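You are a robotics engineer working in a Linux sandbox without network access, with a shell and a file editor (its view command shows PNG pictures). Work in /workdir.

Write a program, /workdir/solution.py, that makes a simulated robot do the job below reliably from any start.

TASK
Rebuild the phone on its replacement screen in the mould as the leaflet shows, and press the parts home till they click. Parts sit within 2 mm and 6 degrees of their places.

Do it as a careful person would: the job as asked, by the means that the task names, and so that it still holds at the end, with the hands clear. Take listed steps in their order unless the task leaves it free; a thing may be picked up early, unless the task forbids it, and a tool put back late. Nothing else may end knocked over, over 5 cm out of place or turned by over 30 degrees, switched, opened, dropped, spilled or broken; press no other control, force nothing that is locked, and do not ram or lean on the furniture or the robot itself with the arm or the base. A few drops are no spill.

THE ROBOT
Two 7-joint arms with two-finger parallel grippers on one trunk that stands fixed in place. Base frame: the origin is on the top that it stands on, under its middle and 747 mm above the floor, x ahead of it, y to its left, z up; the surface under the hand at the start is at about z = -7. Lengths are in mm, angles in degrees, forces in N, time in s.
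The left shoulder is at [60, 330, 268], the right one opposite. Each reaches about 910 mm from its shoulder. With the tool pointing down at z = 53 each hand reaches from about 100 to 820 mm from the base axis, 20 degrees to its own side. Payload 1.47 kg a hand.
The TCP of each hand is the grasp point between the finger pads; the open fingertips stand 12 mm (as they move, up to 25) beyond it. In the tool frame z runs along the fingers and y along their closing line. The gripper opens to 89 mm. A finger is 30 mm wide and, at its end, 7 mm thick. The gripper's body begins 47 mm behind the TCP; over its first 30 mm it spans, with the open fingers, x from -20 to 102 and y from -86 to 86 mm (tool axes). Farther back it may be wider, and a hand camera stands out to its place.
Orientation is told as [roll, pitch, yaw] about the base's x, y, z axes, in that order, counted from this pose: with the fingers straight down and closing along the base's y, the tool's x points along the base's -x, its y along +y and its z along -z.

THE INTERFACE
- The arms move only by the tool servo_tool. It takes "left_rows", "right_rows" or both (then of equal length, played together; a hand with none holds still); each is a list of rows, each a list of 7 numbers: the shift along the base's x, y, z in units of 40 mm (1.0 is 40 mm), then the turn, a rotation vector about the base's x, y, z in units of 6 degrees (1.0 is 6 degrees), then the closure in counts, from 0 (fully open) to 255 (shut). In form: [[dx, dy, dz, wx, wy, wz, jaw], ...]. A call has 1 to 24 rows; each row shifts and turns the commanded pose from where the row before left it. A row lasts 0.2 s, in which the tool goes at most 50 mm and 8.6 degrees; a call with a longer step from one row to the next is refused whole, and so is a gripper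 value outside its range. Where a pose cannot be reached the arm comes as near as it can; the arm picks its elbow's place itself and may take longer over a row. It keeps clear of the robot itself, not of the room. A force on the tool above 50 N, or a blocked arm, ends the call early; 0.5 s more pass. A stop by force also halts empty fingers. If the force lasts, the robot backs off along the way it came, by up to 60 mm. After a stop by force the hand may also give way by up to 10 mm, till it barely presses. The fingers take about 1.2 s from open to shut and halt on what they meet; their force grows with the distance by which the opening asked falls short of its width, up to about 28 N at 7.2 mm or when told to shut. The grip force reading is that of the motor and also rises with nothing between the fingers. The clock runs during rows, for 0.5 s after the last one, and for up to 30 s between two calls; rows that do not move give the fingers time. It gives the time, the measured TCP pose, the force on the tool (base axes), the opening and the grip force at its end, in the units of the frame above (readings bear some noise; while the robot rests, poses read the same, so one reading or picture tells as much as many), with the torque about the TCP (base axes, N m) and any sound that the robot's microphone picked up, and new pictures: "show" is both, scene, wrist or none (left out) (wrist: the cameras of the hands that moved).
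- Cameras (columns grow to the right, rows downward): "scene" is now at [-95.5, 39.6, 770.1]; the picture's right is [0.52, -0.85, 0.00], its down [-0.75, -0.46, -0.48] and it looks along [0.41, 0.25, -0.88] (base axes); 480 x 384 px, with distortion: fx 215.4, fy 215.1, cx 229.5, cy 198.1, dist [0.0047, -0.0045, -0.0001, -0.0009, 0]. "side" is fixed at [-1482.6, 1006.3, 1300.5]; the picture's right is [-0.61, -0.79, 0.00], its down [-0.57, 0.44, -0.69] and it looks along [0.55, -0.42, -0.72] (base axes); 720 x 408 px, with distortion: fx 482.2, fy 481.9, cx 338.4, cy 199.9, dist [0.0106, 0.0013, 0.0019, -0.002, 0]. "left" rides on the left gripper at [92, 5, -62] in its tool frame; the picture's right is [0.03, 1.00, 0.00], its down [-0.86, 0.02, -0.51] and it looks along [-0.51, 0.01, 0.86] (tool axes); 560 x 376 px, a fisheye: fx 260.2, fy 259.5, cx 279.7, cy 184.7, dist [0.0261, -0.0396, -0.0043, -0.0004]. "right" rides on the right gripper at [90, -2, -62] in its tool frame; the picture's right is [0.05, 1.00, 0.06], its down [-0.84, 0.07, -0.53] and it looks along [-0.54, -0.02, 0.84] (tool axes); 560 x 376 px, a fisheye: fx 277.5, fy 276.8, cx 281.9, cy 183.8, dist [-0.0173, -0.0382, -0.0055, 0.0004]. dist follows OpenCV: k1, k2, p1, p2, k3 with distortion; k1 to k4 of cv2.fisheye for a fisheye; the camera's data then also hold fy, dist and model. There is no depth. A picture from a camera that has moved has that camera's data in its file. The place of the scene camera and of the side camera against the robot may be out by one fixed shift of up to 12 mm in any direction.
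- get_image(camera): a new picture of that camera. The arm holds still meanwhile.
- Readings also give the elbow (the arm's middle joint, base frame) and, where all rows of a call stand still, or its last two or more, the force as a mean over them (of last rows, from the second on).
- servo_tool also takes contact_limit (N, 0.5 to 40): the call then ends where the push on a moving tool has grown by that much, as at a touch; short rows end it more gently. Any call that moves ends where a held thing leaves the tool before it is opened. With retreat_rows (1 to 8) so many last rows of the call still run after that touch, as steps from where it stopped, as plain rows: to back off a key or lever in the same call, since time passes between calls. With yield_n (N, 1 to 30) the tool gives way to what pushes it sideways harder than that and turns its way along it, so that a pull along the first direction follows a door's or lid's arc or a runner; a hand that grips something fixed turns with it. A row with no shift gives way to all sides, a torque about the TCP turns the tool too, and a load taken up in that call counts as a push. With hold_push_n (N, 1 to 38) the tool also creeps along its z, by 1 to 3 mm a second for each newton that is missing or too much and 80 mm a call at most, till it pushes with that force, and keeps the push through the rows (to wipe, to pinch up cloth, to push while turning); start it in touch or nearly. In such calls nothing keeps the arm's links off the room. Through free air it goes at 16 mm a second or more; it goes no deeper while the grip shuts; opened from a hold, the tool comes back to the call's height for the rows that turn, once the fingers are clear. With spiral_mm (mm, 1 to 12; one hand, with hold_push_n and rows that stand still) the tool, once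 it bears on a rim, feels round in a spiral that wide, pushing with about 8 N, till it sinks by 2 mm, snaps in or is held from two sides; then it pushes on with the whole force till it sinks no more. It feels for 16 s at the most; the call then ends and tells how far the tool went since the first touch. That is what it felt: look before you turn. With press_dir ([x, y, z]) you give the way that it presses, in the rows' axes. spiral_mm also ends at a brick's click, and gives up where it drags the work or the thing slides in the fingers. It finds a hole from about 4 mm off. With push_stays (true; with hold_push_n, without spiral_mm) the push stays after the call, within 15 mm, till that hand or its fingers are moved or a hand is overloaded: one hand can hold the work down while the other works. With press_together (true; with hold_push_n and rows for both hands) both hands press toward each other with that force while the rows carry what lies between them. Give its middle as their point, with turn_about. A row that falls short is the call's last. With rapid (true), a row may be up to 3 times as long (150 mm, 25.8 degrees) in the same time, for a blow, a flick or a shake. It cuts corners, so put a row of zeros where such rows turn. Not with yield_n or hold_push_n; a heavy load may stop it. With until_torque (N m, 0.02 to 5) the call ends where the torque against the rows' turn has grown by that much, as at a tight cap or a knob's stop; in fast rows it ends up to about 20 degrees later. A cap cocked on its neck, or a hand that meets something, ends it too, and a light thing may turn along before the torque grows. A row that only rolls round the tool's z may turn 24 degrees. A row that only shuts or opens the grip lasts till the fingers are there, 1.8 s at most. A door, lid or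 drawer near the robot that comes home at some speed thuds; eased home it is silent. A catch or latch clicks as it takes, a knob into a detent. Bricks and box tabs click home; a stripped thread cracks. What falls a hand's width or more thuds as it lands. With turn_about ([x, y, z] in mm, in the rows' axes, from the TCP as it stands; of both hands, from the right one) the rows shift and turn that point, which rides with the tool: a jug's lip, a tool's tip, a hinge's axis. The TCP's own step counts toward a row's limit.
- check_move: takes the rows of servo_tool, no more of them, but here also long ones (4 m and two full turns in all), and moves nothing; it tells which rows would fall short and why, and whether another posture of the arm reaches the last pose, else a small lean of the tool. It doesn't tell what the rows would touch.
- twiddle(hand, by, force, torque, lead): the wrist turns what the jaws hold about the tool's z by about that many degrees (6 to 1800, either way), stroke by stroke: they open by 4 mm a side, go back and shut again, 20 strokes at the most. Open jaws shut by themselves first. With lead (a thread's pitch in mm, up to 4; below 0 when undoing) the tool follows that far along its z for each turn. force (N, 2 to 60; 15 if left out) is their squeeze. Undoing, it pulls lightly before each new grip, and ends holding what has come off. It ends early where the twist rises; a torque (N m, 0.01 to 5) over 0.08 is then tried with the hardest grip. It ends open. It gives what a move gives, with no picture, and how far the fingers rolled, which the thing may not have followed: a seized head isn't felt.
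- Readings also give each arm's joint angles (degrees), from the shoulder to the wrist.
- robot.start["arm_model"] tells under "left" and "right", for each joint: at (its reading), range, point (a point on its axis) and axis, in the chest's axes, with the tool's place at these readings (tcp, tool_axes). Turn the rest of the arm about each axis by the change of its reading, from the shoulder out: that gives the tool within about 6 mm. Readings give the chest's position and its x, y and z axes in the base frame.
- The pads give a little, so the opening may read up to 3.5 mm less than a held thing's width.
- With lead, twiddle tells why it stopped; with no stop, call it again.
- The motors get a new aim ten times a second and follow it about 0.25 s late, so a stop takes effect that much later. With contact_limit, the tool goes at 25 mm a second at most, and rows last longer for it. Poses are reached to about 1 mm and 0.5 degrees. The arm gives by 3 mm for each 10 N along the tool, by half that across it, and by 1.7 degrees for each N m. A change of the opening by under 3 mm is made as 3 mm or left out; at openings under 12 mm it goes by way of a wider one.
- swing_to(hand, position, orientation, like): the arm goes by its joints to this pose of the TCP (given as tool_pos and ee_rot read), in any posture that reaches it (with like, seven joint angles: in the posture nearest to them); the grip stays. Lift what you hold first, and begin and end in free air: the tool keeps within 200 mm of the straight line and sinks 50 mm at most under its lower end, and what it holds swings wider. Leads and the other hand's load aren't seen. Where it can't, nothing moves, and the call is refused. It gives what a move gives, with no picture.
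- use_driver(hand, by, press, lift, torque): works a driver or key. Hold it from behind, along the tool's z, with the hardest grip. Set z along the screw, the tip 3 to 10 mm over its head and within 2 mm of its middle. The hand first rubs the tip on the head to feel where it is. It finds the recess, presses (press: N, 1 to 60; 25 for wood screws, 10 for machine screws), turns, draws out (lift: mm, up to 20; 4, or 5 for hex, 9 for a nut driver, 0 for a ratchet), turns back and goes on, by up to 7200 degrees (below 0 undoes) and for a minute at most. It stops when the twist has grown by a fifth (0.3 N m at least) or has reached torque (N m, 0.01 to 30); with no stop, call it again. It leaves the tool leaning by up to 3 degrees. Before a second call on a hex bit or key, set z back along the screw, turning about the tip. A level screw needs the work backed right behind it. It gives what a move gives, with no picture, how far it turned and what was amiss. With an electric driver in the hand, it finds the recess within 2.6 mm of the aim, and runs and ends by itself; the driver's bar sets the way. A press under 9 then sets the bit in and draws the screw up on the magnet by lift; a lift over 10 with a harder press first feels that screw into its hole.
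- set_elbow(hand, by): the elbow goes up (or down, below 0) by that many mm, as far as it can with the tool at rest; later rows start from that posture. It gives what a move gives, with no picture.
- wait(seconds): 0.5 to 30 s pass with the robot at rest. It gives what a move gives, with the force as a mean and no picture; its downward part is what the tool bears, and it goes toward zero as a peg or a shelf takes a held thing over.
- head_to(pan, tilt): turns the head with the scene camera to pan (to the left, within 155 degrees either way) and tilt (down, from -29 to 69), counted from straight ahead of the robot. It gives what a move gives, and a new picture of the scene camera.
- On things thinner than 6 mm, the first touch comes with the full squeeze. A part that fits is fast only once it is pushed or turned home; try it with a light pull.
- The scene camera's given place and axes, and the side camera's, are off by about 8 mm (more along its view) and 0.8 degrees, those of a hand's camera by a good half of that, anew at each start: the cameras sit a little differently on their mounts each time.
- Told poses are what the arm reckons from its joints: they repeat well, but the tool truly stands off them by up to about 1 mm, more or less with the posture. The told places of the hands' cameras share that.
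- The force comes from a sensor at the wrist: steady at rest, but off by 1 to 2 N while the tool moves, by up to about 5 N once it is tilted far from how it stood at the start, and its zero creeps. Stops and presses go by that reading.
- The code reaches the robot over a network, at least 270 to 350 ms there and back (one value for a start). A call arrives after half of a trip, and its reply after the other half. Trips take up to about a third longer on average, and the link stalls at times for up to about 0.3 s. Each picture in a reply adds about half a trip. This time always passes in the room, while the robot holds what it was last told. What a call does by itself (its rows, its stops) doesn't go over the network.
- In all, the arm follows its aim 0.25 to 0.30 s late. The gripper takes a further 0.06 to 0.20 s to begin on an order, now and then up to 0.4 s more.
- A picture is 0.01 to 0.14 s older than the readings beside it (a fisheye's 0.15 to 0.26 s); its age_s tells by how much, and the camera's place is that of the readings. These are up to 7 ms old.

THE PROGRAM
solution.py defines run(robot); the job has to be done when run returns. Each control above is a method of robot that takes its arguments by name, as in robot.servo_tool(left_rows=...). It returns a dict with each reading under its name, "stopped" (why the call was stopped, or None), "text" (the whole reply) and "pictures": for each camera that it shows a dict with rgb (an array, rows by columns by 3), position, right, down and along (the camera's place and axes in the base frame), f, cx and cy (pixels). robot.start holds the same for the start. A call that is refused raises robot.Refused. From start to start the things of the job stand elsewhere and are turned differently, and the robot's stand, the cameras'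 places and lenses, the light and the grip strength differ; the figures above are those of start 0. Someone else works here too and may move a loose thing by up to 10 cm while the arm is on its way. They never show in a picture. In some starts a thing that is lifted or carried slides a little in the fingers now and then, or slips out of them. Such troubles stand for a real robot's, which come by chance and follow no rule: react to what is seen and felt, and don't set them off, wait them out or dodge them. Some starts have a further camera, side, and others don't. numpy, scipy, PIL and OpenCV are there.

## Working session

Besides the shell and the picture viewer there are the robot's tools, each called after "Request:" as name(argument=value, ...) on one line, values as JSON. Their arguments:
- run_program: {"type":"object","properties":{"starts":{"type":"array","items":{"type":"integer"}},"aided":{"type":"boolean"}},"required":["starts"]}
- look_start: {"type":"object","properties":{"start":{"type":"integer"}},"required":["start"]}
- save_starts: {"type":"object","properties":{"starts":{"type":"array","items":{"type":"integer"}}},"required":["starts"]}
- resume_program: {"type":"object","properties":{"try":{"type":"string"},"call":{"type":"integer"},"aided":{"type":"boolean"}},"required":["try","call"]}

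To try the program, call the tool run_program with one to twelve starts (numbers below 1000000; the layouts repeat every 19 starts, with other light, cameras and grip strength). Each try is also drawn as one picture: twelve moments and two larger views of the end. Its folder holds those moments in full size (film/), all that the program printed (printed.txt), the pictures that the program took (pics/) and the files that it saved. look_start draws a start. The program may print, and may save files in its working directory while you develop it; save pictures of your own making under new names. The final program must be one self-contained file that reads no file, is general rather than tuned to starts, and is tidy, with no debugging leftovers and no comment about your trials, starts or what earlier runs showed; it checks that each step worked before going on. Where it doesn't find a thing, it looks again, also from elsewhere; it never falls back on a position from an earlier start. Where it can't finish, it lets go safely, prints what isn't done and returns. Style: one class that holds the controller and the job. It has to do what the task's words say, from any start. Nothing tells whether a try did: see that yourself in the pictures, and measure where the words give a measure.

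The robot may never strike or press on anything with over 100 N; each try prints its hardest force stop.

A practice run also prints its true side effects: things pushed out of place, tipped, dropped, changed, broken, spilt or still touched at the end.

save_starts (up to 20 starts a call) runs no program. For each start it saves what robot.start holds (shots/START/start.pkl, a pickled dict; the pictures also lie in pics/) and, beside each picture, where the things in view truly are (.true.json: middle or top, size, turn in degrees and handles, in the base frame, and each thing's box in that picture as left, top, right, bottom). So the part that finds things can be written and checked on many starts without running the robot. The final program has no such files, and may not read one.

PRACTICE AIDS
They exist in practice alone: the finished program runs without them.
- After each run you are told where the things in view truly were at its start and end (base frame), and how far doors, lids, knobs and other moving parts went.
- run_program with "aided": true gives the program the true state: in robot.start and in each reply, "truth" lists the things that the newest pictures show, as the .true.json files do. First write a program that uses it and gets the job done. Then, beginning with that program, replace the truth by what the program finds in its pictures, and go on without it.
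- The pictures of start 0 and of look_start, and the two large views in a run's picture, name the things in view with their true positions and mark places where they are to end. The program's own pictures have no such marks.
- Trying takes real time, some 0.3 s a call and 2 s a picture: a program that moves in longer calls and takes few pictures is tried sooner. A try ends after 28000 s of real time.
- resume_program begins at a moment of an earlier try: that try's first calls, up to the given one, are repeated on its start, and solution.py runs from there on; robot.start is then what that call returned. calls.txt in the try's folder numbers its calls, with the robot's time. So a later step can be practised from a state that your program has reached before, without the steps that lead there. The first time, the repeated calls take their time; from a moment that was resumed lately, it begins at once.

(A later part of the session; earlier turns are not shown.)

```bash
cd /workdir && wc -l src/*.py && cat src/p0_head.py src/p1b_consts.py src/p2_helpers.py
```

```text
   12 src/p0_head.py
  122 src/p1_models.py
   50 src/p1b_consts.py
  119 src/p2_helpers.py
  303 src/p3_vision.py
  221 src/p4_motion.py
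  192 src/p5_find.py
  430 src/p6_job.py
 1449 total
"""Rebuilds a phone in its mould, part by part, as the leaflet shows.

Things are found by matching drawn models of them against the pictures of the
hand cameras. Lengths are in mm, angles in degrees and forces in N.
"""
from itertools import product
from types import SimpleNamespace

import cv2
import numpy as np
from scipy.spatial.transform import Rotation

SEATS = {
    "mould": (0, 0, 0), "screen": (0, 0, 0), "frame": (0, 0, 2.1), "main board": (40.2, 0, 3.3),
    "camera": (50.4, 16.4, 3.3), "earpiece": (51.7, 0, 3.3), "socket board": (-47.3, 5.8, 3.3),
    "motor": (-46.8, -20, 3.3), "loudspeaker": (-47.3, 5.8, 5.4), "battery": (-6.8, 0, 3.3),
    "shield": (33.9, 0, 5.5), "cover": (0, 0, 5.4),
}
ORDER = ("screen", "frame", "main board", "camera", "earpiece", "socket board", "motor", "loudspeaker",
         "battery", "shield", "cover")
UNCLIPPED = ("screen", "earpiece", "motor")
SYMMETRY = {"camera": 90, "earpiece": 180, "motor": 1}
# The weight of colour against brightness for the parts that only their colours give away.
VIVID = {"camera": 10.0, "shield": 5.0, "cover": 6.0}
# The level beyond which white is glare on a plain, glossy part.
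GLOSSY = {"cover": 44}

# The tool's yaw and place on a part, the width between the pads, and how far the tips go under the part's bottom.
# The corners of a pedestal stand out beside the long edges of its part, so the grips by the ends come first.
GRIPS = {
    "screen": [(0, x, 0, 57, 3) for x in (0, -18, 18)],
    "frame": [(0, x, 0, 57, 2) for x in (0, -18, 18)],
    "main board": [(0, -15, 0, 51, 1.7), (90, -6.3, 9, 18.6, 1.7)],
    "camera": [(0, 0, 0, 10.5, 0.4), (90, 0, 0, 10.5, 0.4)],
    "earpiece": [(90, 0, -4, 7, 0.3), (0, 0, 0, 13.5, 0.3)],
    "socket board": [(0, 0, 0, 34.8, 1.7), (90, 0, 0, 17.2, 1.7)],
    "motor": [(90, 0, 7, 9.7, 0.3), (0, 0, 0, 9.7, 0.3)],
    "loudspeaker": [(0, 0, 0, 32.8, 0.7), (90, 0, 0, 17.2, 0.7)],
    "battery": [(0, 0, 0, 46.4, -0.3), (90, 0, 0, 58, -0.3)],
    "shield": [(0, -12.5, 0, 50.4, 1.5), (90, 0, -4, 18.2, 1.5)],
    "cover": [(0, x, 0, 57, 0.8) for x in (0, -18, 18)],
}
# The yaw and the place of the shut fingers where they press a part and miss its neighbours.
PRESSES = {
    "frame": (0, -6, 0), "main board": (90, -6, 0), "camera": (0, -8, 0), "earpiece": (0, -10, 0),
    "socket board": (90, 0, 0), "motor": (90, 0, 8), "loudspeaker": (90, 0, 0), "shield": (90, 0, 0),
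}

# Heights over the mould's pad.
MAT, TRAY, PLATE, PEDESTAL, PHONE, HOVER, CARRY = -21.0, -14.8, -12.0, -7.2, 5.0, 12.0, 16.0

HANDS = ("left", "right")
OTHER = {"left": "right", "right": "left"}
SIDE = {"left": 1, "right": -1}
FULL_OPENING = 88.8
FINGER_WIDTH, FINGER_END = 30.0, 7.0
# The wrist's height over the TCP, and its distances from its own and from the other arm's base.
WRIST_HEIGHT, NEAREST, FARTHEST, NEAREST_OTHER = 225.0, 210.0, 715.0, 180.0
MOUNT_SPREAD = (6.0, 6.0, 6.0, 0.5, 0.5, 0.5)
ARM_WOBBLE = (0.15, 0.15, 0.15, 0.06, 0.06, 0.06, 0.0)
LIKE, VERY_LIKE = 0.55, 0.75
LIGHT_PRESS, FULL_PRESS = 8.0, 37.0


def wrap(angle, period=360.0):
    return (angle + period / 2) % period - period / 2


def unit(vector):
    return vector / np.linalg.norm(vector)


def turn(rotation_vector):
    return Rotation.from_rotvec(rotation_vector, degrees=True).as_matrix()


def pose_at(position, yaw=0.0, axes=None):
    """A 4 x 4 pose from a position and either a yaw or a matrix of axes."""
    pose = np.eye(4)
    pose[:3, :3] = turn([0, 0, yaw]) if axes is None else axes
    pose[:3, 3] = position
    return pose


def carry(pose, points):
    return np.asarray(points, float) @ pose[:3, :3].T + pose[:3, 3]


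def yaw_of(pose):
    return float(np.degrees(np.arctan2(pose[1, 0] - pose[0, 1], pose[0, 0] + pose[1, 1])))


def tilt_of(pose):
    return float(np.degrees(np.arccos(np.clip(pose[2, 2], -1, 1))))


def between(start, end):
    """The shift and the rotation vector that take one pose to another, in the axes of the first."""
    step = np.linalg.inv(start) @ end
    return np.r_[step[:3, 3], Rotation.from_matrix(step[:3, :3]).as_rotvec(degrees=True)]


def moved(pose, twist):
    return pose @ pose_at(twist[:3], axes=turn(twist[3:6]))


def raised(pose, height):
    return pose_at((0, 0, height)) @ pose


def blur(image, sigma):
    return cv2.GaussianBlur(image, (0, 0), sigma)


def contrasts(image, vivid):
    """Brightness and two colour contrasts, the latter with a weight."""
    mix = np.array([[0.33, 0.34, 0.33], [0.8, -0.8, 0.0], [-0.35, -0.35, 0.7]]) * [[1], [vivid], [vivid]]
    return cv2.transform(image.astype(np.float32), mix)


def matte(image, level):
    """Colours less the white that they hold beyond a level, as glare does."""
    return image - np.maximum(np.min(image, axis=-1, keepdims=True) - level, 0)


def tones(image, vivid):
    """Contrasts on a scale that treats dark and bright things alike."""
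    return contrasts(np.sqrt(np.maximum(image, 0) + 4), vivid)


def agreement(product, first, second):
    """The correlation of two patterns from their product and their energies; less where one is much stronger."""
    return 1.1 * product / np.sqrt((first + 0.1 * second) * (second + 0.1 * first) + 1e-6)


def outline(x0, x1, y0, y1, radius):
    """The corners of a rectangle with rounded corners."""
    radius = min(radius, (x1 - x0) / 2, (y1 - y0) / 2)
    centres = [(x1 - radius, y1 - radius), (x0 + radius, y1 - radius),
               (x0 + radius, y0 + radius), (x1 - radius, y0 + radius)]
    arc = np.linspace(0, np.pi / 2, 1 if radius <= 0 else 3 if radius < 2 else 6)
    return np.array([(x + radius * np.cos(a + k * np.pi / 2), y + radius * np.sin(a + k * np.pi / 2))
                     for k, (x, y) in enumerate(centres) for a in arc])


def at_height(corners, z):
    return np.c_[corners, np.full(len(corners), z)]


def lattice(low, high, counts):
    """Points that fill a box."""
    return np.stack(np.meshgrid(*map(np.linspace, low, high, counts)), -1).reshape(-1, 3)


class PhoneBuilder:
    """The controller of the robot and the job that it does."""

    def __init__(self, robot):
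        self.robot = robot
        self.reading = robot.start
        self.aim = {hand: self.tool(hand) for hand in HANDS}
        self.jaw = {hand: 0 for hand in HANDS}
        self.scales = {hand: 1.0 for hand in HANDS}
        self.mount = {camera: np.eye(4) for camera in HANDS + ("scene",)}
        self.gain = {camera: np.ones(3, np.float32) for camera in self.mount}
        self.models = {}
        self.mould = {}
        self.phone = np.eye(4)
        self.places = {}
        self.misses = {name: [] for name in ORDER}
        self.seated = []
        self.tried = []
        self.clicked = False
        self.working = HANDS[0]
        self.records = []  # DEV
        self.drift = []  # DEV

    @property
    def scale(self):
        """The size of the phone against its drawing, as the working hand measures it."""
        return self.scales[self.working]
```

```bash
cd /workdir && cat src/p1_models.py; cat ed.py build.sh
```

```text
COLOURS = {
    "plate": (123, 124, 127), "white": (176, 167, 160), "orange": (203, 107, 60), "steel": (138, 133, 127),
    "black": (30, 29, 30), "grey": (43, 42, 42), "rest": (50, 49, 52), "label": (178, 173, 172),
    "print": (105, 101, 99), "amber": (172, 100, 28), "green": (45, 77, 56), "copper": (125, 85, 58),
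    "gold": (145, 117, 58), "brass": (108, 86, 40), "blue": (40, 49, 108), "cover": (44, 51, 87),
    "navy": (41, 47, 60), "lens": (33, 49, 82), "red": (126, 49, 41), "yellow": (167, 132, 41),
}
SHAPES = {
    "mould": [
        ("plate", -84.3, 84.3, -49.8, 49.8, -20, -12, 5),
        ("label", -30, 30, -47.5, -40.6, -12, -12, 0),
        ("print", -27.5, 27.5, -45.3, -42.8, -12, -12, 0),
        ("steel", -79, -73, -44.6, -38.6, -12, -11, 3),
        ("steel", -79, -73, 38.6, 44.6, -12, -11, 3),
        ("steel", 73, 79, -44.6, -38.6, -12, -11, 3),
        ("steel", 73, 79, 38.6, 44.6, -12, -11, 3),
        ("grey", -53.9, 53.9, -21.3, 21.3, -12, 0, 0),
        ("white", -52, -37.6, 29.2, 36.4, -12, 7.2, 1),
        ("white", -52, -37.6, -36.4, -29.2, -12, 7.2, 1),
        ("white", -67.8, -60.6, 11, 22.4, -12, 7.2, 1),
        ("white", -67.8, -60.6, -22.4, -11, -12, 7.2, 1),
        ("orange", 37.6, 52, 29.2, 36.4, -12, 7.2, 1),
        ("orange", 37.6, 52, -36.4, -29.2, -12, 7.2, 1),
        ("orange", 60.6, 67.8, 11, 22.4, -12, 7.2, 1),
        ("orange", 60.6, 67.8, -22.4, -11, -12, 7.2, 1),
    ],
    "screen": [
        ("black", -60, 60, -28.5, 28.5, 0, 1.6, 7.5),
        ("steel", -59.7, 59.7, -28.2, 28.2, 1.6, 2.1, 7.2),
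        ("grey", -57.3, -50.7, -19.3, 19.3, 2.1, 2.1, 0),
        ("amber", -53, 21, -16.4, -7.5, 2.1, 2.1, 0),
        ("grey", 21, 28.5, -17.3, -7, 2.1, 2.1, 0),
        ("label", -9.5, 19, 6.5, 21, 2.1, 2.1, 0),
        ("print", -5.7, 14.5, 9.5, 18.3, 2.1, 2.1, 0),
    ],
    "frame": [
        ("black", -60, 60, -28.5, 28.5, 0, 1.2, 7.5),
        ("steel", -59, 59, -27.5, 27.5, 1.2, 1.2, 6.5),
        ("grey", -25, 5.6, 9.4, 18.6, 1.2, 1.2, 0),
        ("grey", -28.9, 1.8, -18.6, -9.4, 1.2, 1.2, 0),
        ("amber", -35.8, 22.3, -3.3, 3.3, 1.2, 1.2, 0),
        ("black", -60, 60, -28.5, 28.5, 1.2, 2.4, 7.5, 1.0),
        ("black", -37.7, -36.5, -26, 26, 1.2, 3.5, 0),
        ("black", 22.9, 24.1, -26, 26, 1.2, 3.5, 0),
        ("black", -36.5, -24.5, 24, 25, 1.2, 3.5, 0),
        ("black", -36.5, -24.5, -25, -24, 1.2, 3.5, 0),
        ("black", 10.8, 22.9, 24, 25, 1.2, 3.5, 0),
        ("black", 10.8, 22.9, -25, -24, 1.2, 3.5, 0),
        ("black", -53.2, -40.4, -26.4, -13.6, 1.2, 2.3, 6.4, 0.8),
        ("black", -56.5, -38.9, -12.8, -12, 1.2, 2.3, 0),
        ("black", 43.7, 44.5, -8, 27, 1.2, 2.3, 0),
        ("black", 44.5, 53.5, 22.4, 23.2, 1.2, 2.3, 0),
        ("black", 44.5, 56.5, 9.7, 10.5, 1.2, 2.3, 0),
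        ("black", 56.3, 57.1, 10, 20.5, 1.2, 2.3, 0),
        ("black", 44.5, 56.4, 7.5, 8.3, 1.2, 2.3, 0),
        ("black", 44.5, 56.4, -8.3, -7.5, 1.2, 2.3, 0),
        ("black", 47.1, 47.9, -7.5, 7.5, 1.2, 2.3, 0),
        ("black", 55.6, 56.4, -7.5, 7.5, 1.2, 2.3, 0),
    ],
    "main board": [
        ("green", -15.6, 3, -25.5, 25.5, 0, 1.2, 0.5),
        ("green", 2, 15.6, -23.4, -9.1, 0, 1.2, 0.5),
        ("steel", -13.9, 0.9, 4, 20, 1.2, 2.2, 0),
        ("copper", -12.9, 0.1, -12, 1, 1.2, 2.2, 0),
        ("grey", 5.4, 13.1, -20.2, -12.4, 1.2, 1.8, 0),
        ("grey", -10.8, -2, -21.2, -17.3, 1.2, 1.8, 0),
        ("gold", -8.2, -4.5, -21, -17.4, 1.8, 1.8, 0),
    ],
    "camera": [
        ("rest", -5.1, 5.1, -5.1, 5.1, 0, 1.1, 0.3),
        ("brass", -5.15, 5.15, -5.15, 5.15, 1.1, 3.2, 0.3),
        ("rest", -5.1, 5.1, -5.1, 5.1, 3.2, 3.4, 0.3),
        ("grey", -4.1, 4.1, -4.1, 4.1, 3.4, 5.2, 4.1),
        ("lens", -2.2, 2.2, -2.2, 2.2, 5.2, 5.2, 2.2),
    ],
    "earpiece": [
        ("steel", -3.5, 3.5, -6.75, 6.75, 0, 3, 0.7),
        ("red", -2, 2, -5, 5, 3, 3, 0),
    ],
    "socket board": [
        ("blue", -8.6, 8.6, -17.4, 17.4, 0, 1.2, 0.7),
        ("steel", -8.8, -1, -10.5, -1.6, 1.2, 2.1, 0),
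        ("black", 3, 6.8, 2.4, 12.4, 1.2, 1.9, 0),
        ("gold", 3.8, 6, 2.9, 11.8, 1.9, 1.9, 0),
        ("label", -3.3, -1.7, 9.1, 10.1, 1.2, 1.2, 0),
        ("label", -6.5, -4.9, 5.7, 6.7, 1.2, 1.2, 0),
        ("label", -3.3, -1.7, 2.2, 3.2, 1.2, 1.2, 0),
    ],
    "motor": [
        ("steel", -4.85, 4.85, -4.85, 4.85, 0, 3.2, 4.85),
        ("yellow", -3.7, 3.7, -3.7, 3.7, 3.2, 3.2, 3.7),
    ],
    "loudspeaker": [
        ("black", -8.6, 8.6, -16.4, 16.4, 0, 2.8, 1.2),
        ("steel", -6.2, 6.2, -2.1, 14.2, 2.8, 2.8, 0),
        ("white", -6.2, 6.2, -13.7, -9.1, 2.8, 2.8, 0),
    ],
    "battery": [
        ("steel", -29, 29, -23.2, 23.2, 0, 4.3, 1.2),
        ("navy", 17.3, 28.5, -22.7, 22.7, 4.3, 4.3, 0),
        ("gold", 25, 29, 2.3, 12, 4.3, 4.3, 0),
        ("label", -26, 6, -19.7, -9.9, 4.3, 4.3, 0),
        ("print", -22.5, 2, -17, -12, 4.3, 4.3, 0),
        ("print", -25.6, -1, 4.9, 8.1, 4.3, 4.3, 0),
        ("print", -25.6, -3.8, 13.9, 17.2, 4.3, 4.3, 0),
    ],
    "shield": [
        ("steel", -9.1, 4.9, -25.2, 25.2, 0, 1.5, 0.7),
        ("grey", 4.9, 9.1, -25.2, 25.2, 0, 1.5, 0),
        ("gold", -5, -2.4, 20, 22.6, 1.5, 1.5, 1.3),
        ("gold", -5, -2.4, -22.6, -20, 1.5, 1.5, 1.3),
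        ("print", -6.3, -5.7, -16.5, 16.5, 1.5, 1.5, 0),
        ("print", 1.4, 2, -16.5, 16.5, 1.5, 1.5, 0),
    ],
    "cover": [
        ("cover", -60, 60, -28.5, 28.5, 0, 4.1, 7.5),
        ("black", 42.5, 55.8, 1.8, 23.5, 4.1, 4.4, 5),
        ("steel", 45.7, 54.1, 12.8, 21.2, 4.4, 4.4, 4.2),
        ("navy", 47.2, 52.6, 14.3, 19.7, 4.4, 4.4, 2.7),
        ("white", 47.2, 51.4, 4.5, 8.7, 4.4, 4.4, 2.1),
    ],
}
import glob
def _f(p): return glob.glob(f'/workdir/src/{p}_*.py')[0]
def sub(p,a,b,new):
    p=_f(p); s=open(p).read(); i=s.index(a); j=s.index(b,i) if b else len(s); open(p,'w').write(s[:i]+new+s[j:])
def rep(p,a,b):
    p=_f(p); s=open(p).read(); assert a in s,a; open(p,'w').write(s.replace(a,b))
#!/bin/bash
# build.sh [experiment.py]  -> solution.py
cd /workdir; if [ -n "$1" ]; then cat src/p*.py x0.py $1 > solution.py; else cat src/p*.py > solution.py; fi; python3 -m py_compile solution.py
```

```bash
cd /workdir && cat src/p3_vision.py
```

```text
    # ---- Cameras ----

    def make_shot(self, camera, picture, tool=None, opening=0.0):
        """A picture with all that is needed to measure in it."""
        axes = np.array([picture["right"], picture["down"], picture["along"]], float).T
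        told = pose_at(picture["position"], axes=Rotation.from_matrix(axes).as_matrix())
        shot = SimpleNamespace(camera=camera, lens=picture, told=told, tool=tool, opening=opening,
                               rgb=np.asarray(picture["rgb"], np.float32) / self.gain[camera], blurred={})
        shot.clear = self.clear_pixels(shot)
        return shot

    def eye(self, shot):
        return shot.told @ self.mount[shot.camera]

    def project(self, shot, points):
        """The pixels at which points of the base frame show."""
        eye, lens = self.eye(shot), shot.lens
        x, y, z = np.moveaxis((points - eye[:3, 3]) @ eye[:3, :3], -1, 0)
        k = lens["dist"]
        if lens["model"] == "fisheye":
            r = np.hypot(x, y) + 1e-9
            angle = np.arctan2(r, z)
            a2 = np.minimum(angle, 1.2) ** 2
            gain = angle * (1 + a2 * (k[0] + a2 * (k[1] + a2 * (k[2] + a2 * k[3])))) / r
            u, v = gain * x, gain * y
        else:
            x, y = x / np.maximum(z, 1.0), y / np.maximum(z, 1.0)
            r2 = np.minimum(x * x + y * y, 4.0)
            gain = 1 + r2 * (k[0] + r2 * (k[1] + r2 * k[4]))
            u = gain * x + 2 * k[2] * x * y + k[3] * (r2 + 2 * x * x)
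            v = gain * y + 2 * k[3] * x * y + k[2] * (r2 + 2 * y * y)
        return np.stack([lens["f"] * u + lens["cx"], lens["fy"] * v + lens["cy"]], -1)

    def clear_pixels(self, shot):
        """1 where a picture shows the room, 0 where it shows the gripper or the rim of the lens."""
        clear = np.zeros(shot.rgb.shape[:2], np.uint8)
        clear[2:-2, 2:-2] = 1
        if shot.tool is None:
            return clear
        rows, columns = np.indices(clear.shape)
        clear[np.hypot(columns - shot.lens["cx"], rows - shot.lens["cy"]) > 0.475 * clear.shape[1]] = 0
        slack = 7.0 if np.allclose(self.mount[shot.camera], np.eye(4)) else 0.8
        tip, half = -self.tip_length(shot.opening), shot.opening / 2
        boxes = [(20, -60, 60, 44, 60)]
        for reach, thick, low, high in ((15, 7, 0, 12), (15, 13, 12, 30), (19, 32, 30, 70)):
            boxes += [(reach, half, half + thick, tip + low, tip + high),
                      (reach, -half - thick, -half, tip + low, tip + high)]
        for reach, y0, y1, z0, z1 in boxes:
            self.blank(clear, shot, shot.tool, np.array([-reach, y0, z0]) - slack, np.array([reach, y1, z1]) + slack)
        return clear

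    def blank(self, clear, shot, pose, low, high):
        """Takes the pixels that show a box out of the clear view."""
        pixels = self.project(shot, carry(pose, lattice(low, high, (5, 5, 2))))
        cv2.fillConvexPoly(clear, cv2.convexHull(np.rint(pixels).astype(np.int32)), 0)

    def without(self, shot, name, pose):
        """A picture less what a part hides in it."""
        rest = SimpleNamespace(**{**vars(shot), "clear": shot.clear.copy()})
        corners = self.model(name).corners * self.scale
        self.blank(rest.clear, shot, pose, corners.min(0) - 1.5, corners.max(0) + 1.5)
        return rest

    @staticmethod
    def tip_length(opening):
        """How far the fingertips stand beyond the TCP; they swing on links 55 mm long."""
        return float(np.sqrt(55.0 ** 2 - (opening / 2 - 8.9) ** 2)) - 30.0

    def sample(self, shot, points, coarse=1):
        """The colours that a picture shows at a grid of points, and where they are in clear view."""
        if coarse not in shot.blurred:
            shot.blurred[coarse] = blur(shot.rgb, 0.7 * coarse) if coarse > 1 else shot.rgb
        pixels = self.project(shot, points).astype(np.float32)
        colours = cv2.remap(shot.blurred[coarse], pixels, None, cv2.INTER_LINEAR, borderMode=cv2.BORDER_REPLICATE)
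        return colours, cv2.remap(shot.clear, pixels, None, cv2.INTER_NEAREST).astype(np.float32)

    # ---- Drawn models ----

    def model(self, *names):
        """The convex slabs that draw one thing, or several as they sit together in the mould."""
        if names in self.models:
            return self.models[names]
        slabs, paints = [], []
        for name in names:
            shift = SEATS[name] if len(names) > 1 else (0, 0, 0)
            for colour, x0, x1, y0, y1, z0, z1, radius, *wall in SHAPES[name]:
                pieces = [outline(x0, x1, y0, y1, radius)]
                if wall:
                    outer, w = pieces[0], wall[0]
                    inner = outline(x0 + w, x1 - w, y0 + w, y1 - w, radius - w)
                    pieces = [np.array([outer[k - 1], outer[k], inner[k], inner[k - 1]]) for k in range(len(outer))]
                if (name, colour) not in paints:
                    paints.append((name, colour))
                levels = np.linspace(z0, z1, int((z1 - z0) / 3) + 2)
                slabs += [SimpleNamespace(corners=np.r_[at_height(piece, high), at_height(piece, low)] + shift,
                                          paint=paints.index((name, colour)), capped=high == z1, thick=high > low)
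                          for low, high in zip(levels, levels[1:]) for piece in pieces]
        slabs.sort(key=lambda slab: round(slab.corners[0, 2], 3))
        corners = np.concatenate([slab.corners for slab in slabs])
        face = np.median([slab.corners[0, 2] for slab in slabs if slab.capped])
        colours = np.array([np.multiply(COLOURS[colour], shade) for _, colour in paints for shade in (1, 0.45)])
        boxes = np.array([(slab.corners.min(0), slab.corners.max(0)) for slab in slabs if slab.capped])
        self.models[names] = SimpleNamespace(slabs=slabs, corners=corners, face=face, boxes=boxes,
                                             colours=colours.astype(np.float32), vivid=VIVID.get(names[0], 2.0),
                                             glare=GLOSSY.get(names[0], 999), finest=1 + (names[0] in GLOSSY))
        return self.models[names]

    @staticmethod
    def paint(canvas, model, pixels, first=1):
        """Draws the numbers of a model's paints, from the lowest slab up, given the pixels of its corners."""
        pixels = np.rint(np.clip(pixels, -4000, 8000) * 16).astype(np.int32)
        start = 0
        for slab in model.slabs:
            corners = pixels[start:start + len(slab.corners)]
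            start += len(corners)
            if slab.thick:
                cv2.fillConvexPoly(canvas, cv2.convexHull(corners), first + 2 * slab.paint + 1, cv2.LINE_8, 4)
            if slab.capped:
                cv2.fillConvexPoly(canvas, corners[:len(corners) // 2], first + 2 * slab.paint, cv2.LINE_8, 4)

    def compare(self, shot, model, pose, coarse=1, backdrop=None):
        """Draws a model where the picture should show it, and tells how it would have to move to match.

        Gives the normal equations of a shift, a turn and a growth (in percent) of the model, and its
        likeness to the picture. A backdrop is a further (model, pose) that lies under it and stays put.
        """
        eye, coarse = self.eye(shot)[:3, 3], max(coarse, model.finest)
        along = unit(pose[:3, 3] - eye)
        right = unit(pose[:3, 0] - along * (along @ pose[:3, 0]))
        axes = np.array([right, np.cross(along, right), along]).T
        focal, fine = shot.lens["f"] / coarse, 4

        def flatten(points):
            local = (points - eye) @ axes
            return focal * local[..., :2] / np.maximum(local[..., 2:], 20.0)

        corners = flatten(carry(pose, model.corners * self.scale))
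        origin = np.floor(np.maximum(corners.min(0), -1.2 * focal)) - 8
        width, height = (np.minimum(corners.max(0), 1.2 * focal) + 9 - origin).astype(int)
        columns, rows = np.meshgrid(np.arange(width) + origin[0], np.arange(height) + origin[1])
        rays = np.dstack([columns, rows, np.full_like(rows, focal)]) @ axes.T
        seen, clear = self.sample(shot, eye + rays, coarse)

        canvas = np.zeros((height * fine, width * fine), np.uint8)
        colours = model.colours
        if backdrop:
            behind = flatten(carry(backdrop[1], backdrop[0].corners * self.scale))
            self.paint(canvas, backdrop[0], (behind - origin + 0.5) * fine - 0.5, 1 + len(colours))
            colours = np.r_[colours, backdrop[0].colours]
        self.paint(canvas, model, (corners - origin + 0.5) * fine - 0.5)
        seen, colours = matte(seen, model.glare), matte(colours, model.glare)
        used = np.flatnonzero(np.bincount(canvas[::2, ::2].ravel())[1:])
        shares = np.dstack([blur(cv2.resize(cv2.compare(canvas, int(k) + 1, cv2.CMP_EQ), (width, height),
                                            interpolation=cv2.INTER_AREA).astype(np.float32) / 255, 0.95)
                            for k in used])
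        mine = used < len(model.colours)
        own = shares[..., mine].sum(-1)
        weight = clear * (own > 0.03)
        result = SimpleNamespace(normal=np.zeros((7, 7)), pull=np.zeros(7), likeness=0.0, gain=np.ones(3),
                                 visible=float((own * clear).sum() / (own.sum() + 1e-6)))
        if (own * clear).sum() < 12:
            return result

        bare = np.clip(1 - shares.sum(-1), 0, 1)
        outside = clear * (bare > 0.97) + np.float32(1e-5)
        room, square = (blur(image * outside[..., None], 2.0) / blur(outside, 2.0)[..., None]
                        for image in (seen, seen ** 2))
        clutter = np.abs(square - room ** 2).mean(-1) * blur(bare, 2.0)
        room *= bare[..., None]
        table = (shares * clear[..., None]).reshape(-1, len(used))
        moments, sums = table.T @ table, table.T @ (seen - room).reshape(-1, 3)
        nominal = colours[used]
        result.gain = (nominal * sums).sum(0) / (nominal * (moments @ nominal)).sum(0)
        nominal = nominal * np.clip(result.gain.mean(), 0.6, 1.6)
        fitted = np.linalg.solve(moments + 3 * np.eye(len(used)), sums + 3 * nominal).astype(np.float32)
        drawn = shares @ fitted + room
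        light = blur((seen * drawn).sum(-1) * clear + 1, 6.0) / blur((drawn * drawn).sum(-1) * clear + 1, 6.0)
        drawn *= light[..., None]

        def detail(image):
            smooth = blur(image * clear[..., None], 3.5) / (blur(clear, 3.5)[..., None] + 1e-4)
            return (image - smooth)[weight > 0]

        ground = (seen * (clear * (1 - own))[..., None]).sum((0, 1)) / ((clear * (1 - own)).sum() + 1e-3)
        alone = shares[..., mine] @ nominal[mine] + (1 - own)[..., None] * ground
        real, expected, pattern = (detail(tones(blur(image, 0.7), model.vivid))
                                   for image in (seen, shares @ nominal + room, alone))
        found = pattern + real - expected
        result.likeness = float(agreement((found * pattern).sum(), (found ** 2).sum(), (pattern ** 2).sum()))
        result.seen, result.drawn, result.clear, result.fitted = seen, drawn, clear, (used, fitted, np.diag(moments))  # DEV

        drawn, seen = contrasts(drawn, 1.0), contrasts(seen, 1.0)
        error = detail(drawn - seen)
        slopes = np.stack([detail(cv2.Sobel(drawn, -1, dx, 1 - dx, ksize=1) / 2) for dx in (1, 0)], -1)
        strength = (slopes ** 2).sum((1, 2))
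        misfit = (error ** 2).sum(-1)
        noise = float((misfit * strength).sum() / (strength.sum() + 1e-6)) + 2.0
        result.cost = float(np.sqrt(misfit + 100).sum() - 10 * len(misfit))  # DEV
        result.error = (seen - drawn, flatten, origin, eye, axes, focal)  # DEV
        keep = strength > 0.15 * strength.mean()
        trust = 1 / (noise + 0.7 * misfit + 8 * clutter[weight > 0])[keep] / 20

        inverse = np.linalg.inv(pose)
        start, ways = carry(inverse, eye), rays[weight > 0][keep] @ pose[:3, :3]
        points = start + ways * ((model.face * self.scale - start[2]) / np.minimum(ways[:, 2], -1.0))[:, None]
        motions = [np.broadcast_to(axis, points.shape) for axis in np.eye(3)]
        motions += [np.cross(np.radians(axis), points) for axis in np.eye(3)] + [points / 100]
        here = flatten(carry(pose, points))
        flow = np.stack([(flatten(carry(pose, points + 0.01 * motion)) - here) * 100 for motion in motions], -1)
        jacobian = (slopes[keep] @ flow).reshape(-1, 7)
        weighted = jacobian * np.repeat(trust, 3)[:, None]
        result.normal, result.pull = weighted.T @ jacobian, weighted.T @ error[keep].ravel()
        return result

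    def fit(self, shots, model, guess, spread, levels=(3, 2, 1), backdrop=None, calibrate=False, resize=False,
            start=None):
        """The pose near a guess at which a model best matches some pictures.

        spread tells how far the guess may be off, along and about the model's axes. With calibrate the
        place of the camera on its hand is fitted as well, with resize the size of the phone.
        """
        pose, camera = (guess if start is None else start).copy(), shots[0].camera
        spreads = np.r_[spread, 3.0 if resize else 1e-4, MOUNT_SPREAD if calibrate else np.full(6, 1e-4)]
        wobble = np.diag(np.square(ARM_WOBBLE)) * (len(shots) > 1)
        for coarse in levels:
            for _ in range(8):
                normal = np.diag(spreads ** -2.0)
                offsets = np.r_[between(guess, pose), 100 * (self.scale - 1) * resize,
                                between(np.eye(4), self.mount[camera]) * calibrate]
                pull = -normal @ offsets
                matches = [self.compare(shot, model, pose, coarse, backdrop) for shot in shots]
                for shot, match in zip(shots, matches):
                    seen_from = np.linalg.inv(self.eye(shot)) @ pose
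                    link = np.eye(7, 13)
                    for k, nudge in enumerate(np.eye(6) * 0.01):
                        link[:6, 7 + k] = 100 * between(seen_from, moved(np.eye(4), -nudge) @ seen_from)
                    softened = np.linalg.inv(np.eye(7) + match.normal @ wobble)
                    normal += link.T @ softened @ match.normal @ link
                    pull += link.T @ softened @ match.pull
                step = np.linalg.solve(normal, pull)
                pose = moved(pose, step[:6])
                if resize:
                    self.scales[camera] *= 1 + step[6] / 100
                if calibrate:
                    self.mount[camera] = moved(self.mount[camera], step[7:])
                if np.abs(step).max() < 0.04 * coarse ** 2:
                    break
        visible = np.array([match.visible for match in matches])
        likeness = float(visible @ [match.likeness for match in matches] / (visible.sum() + 1e-6))
        return SimpleNamespace(pose=pose, likeness=likeness, visible=float(visible.max()),
                               matches=matches, doubt=np.sqrt(np.diag(np.linalg.inv(normal))[:6]),  # DEV
                               gain=np.median([match.gain for match in matches], axis=0))

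    def search(self, shot, name, centre, radius, count=3):
        """Level poses, within a radius of a centre, at which a picture looks most like a thing."""
        model = self.model(name)
        corners = model.corners[:, :2] * self.scale
        length = np.ptp(corners, axis=0).max()
        pixel = np.linalg.norm(self.eye(shot)[:3, 3] - centre) / shot.lens["f"]
        cell = max(length / 44, 0.8 * pixel, 0.7)
        half = np.ceil(np.abs(corners).max(0) / cell + (0 if name == "mould" else 2)).astype(int)
        canvas = np.zeros(4 * (2 * half[::-1] + 1), np.uint8)
        self.paint(canvas, model, (corners / cell + half + 0.5) * 4 - 0.5)

        reach = int(radius / cell)
        size = reach + int(np.hypot(*half)) + 1
        across = np.arange(-size, size + 1) * cell
        grid = np.dstack([*np.meshgrid(across, across), np.full((len(across),) * 2, model.face)]) + centre
        seen, clear = self.sample(shot, grid, max(1, int(cell / pixel)))
        if not clear.any():
            return []
        grounds = [COLOURS["rest"], np.median(seen[clear > 0], axis=0), COLOURS["steel"]][:3 if length < 40 else 2]
        seen = tones(matte(np.where(clear[..., None] > 0, blur(seen, 0.6), grounds[1]), model.glare), model.vivid)
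        palettes = [matte(np.r_[[ground], model.colours].astype(np.float32), model.glare) for ground in grounds]
        stamps = [tones(blur(cv2.resize(palette[canvas], tuple(2 * half + 1), interpolation=cv2.INTER_AREA),
                             float(np.hypot(0.6, pixel / cell))), model.vivid) for palette in palettes]
        rows, columns = np.indices((2 * reach + 1,) * 2) - reach
        beyond = np.hypot(rows, columns) > reach
        peaks = []
        for yaw in np.arange(0, SYMMETRY.get(name, 360), np.clip(300 * cell / length, 7.5, 22.5)):
            axes = turn([0, 0, yaw])[:2, :2]
            warp = np.c_[axes, size - axes @ (reach + half)]
            view = cv2.warpAffine(seen, warp, tuple(2 * (reach + half) + 1),
                                  flags=cv2.INTER_LINEAR | cv2.WARP_INVERSE_MAP, borderMode=cv2.BORDER_REPLICATE)
            window = tuple(2 * half + 1)
            mean, square = (cv2.blur(image, window)[half[1]:-half[1], half[0]:-half[0]] for image in (view, view ** 2))
            energy = np.abs(square - mean ** 2).sum(-1) * np.prod(window)
            for stamp in stamps:
                tint = np.abs(mean - stamp.mean((0, 1))) / np.float32([2] + [0.4 * model.vivid] * 2)
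                stamp = stamp - stamp.mean((0, 1))
                score = agreement(cv2.matchTemplate(view, stamp, cv2.TM_CCORR), energy, float((stamp ** 2).sum()))
                score -= 0.1 * np.maximum(tint - 1, 0).sum(-1)
                score[beyond] = 0
                top = (score == cv2.dilate(score, np.ones((9, 9)))) & (score > 0.3)
                peaks += [(value, centre + np.r_[axes @ (column, row) * cell, 0], yaw)
                          for value, column, row in sorted(zip(score[top], columns[top], rows[top]))[-count:]]
        found = []
        for value, position, yaw in sorted(peaks, key=lambda peak: -peak[0]):
            if len(found) < count and all(np.linalg.norm(position - other.pose[:3, 3]) > length / 3
                                          for other in found):
                found.append(SimpleNamespace(pose=pose_at(position, yaw), score=float(value)))
        return found
```

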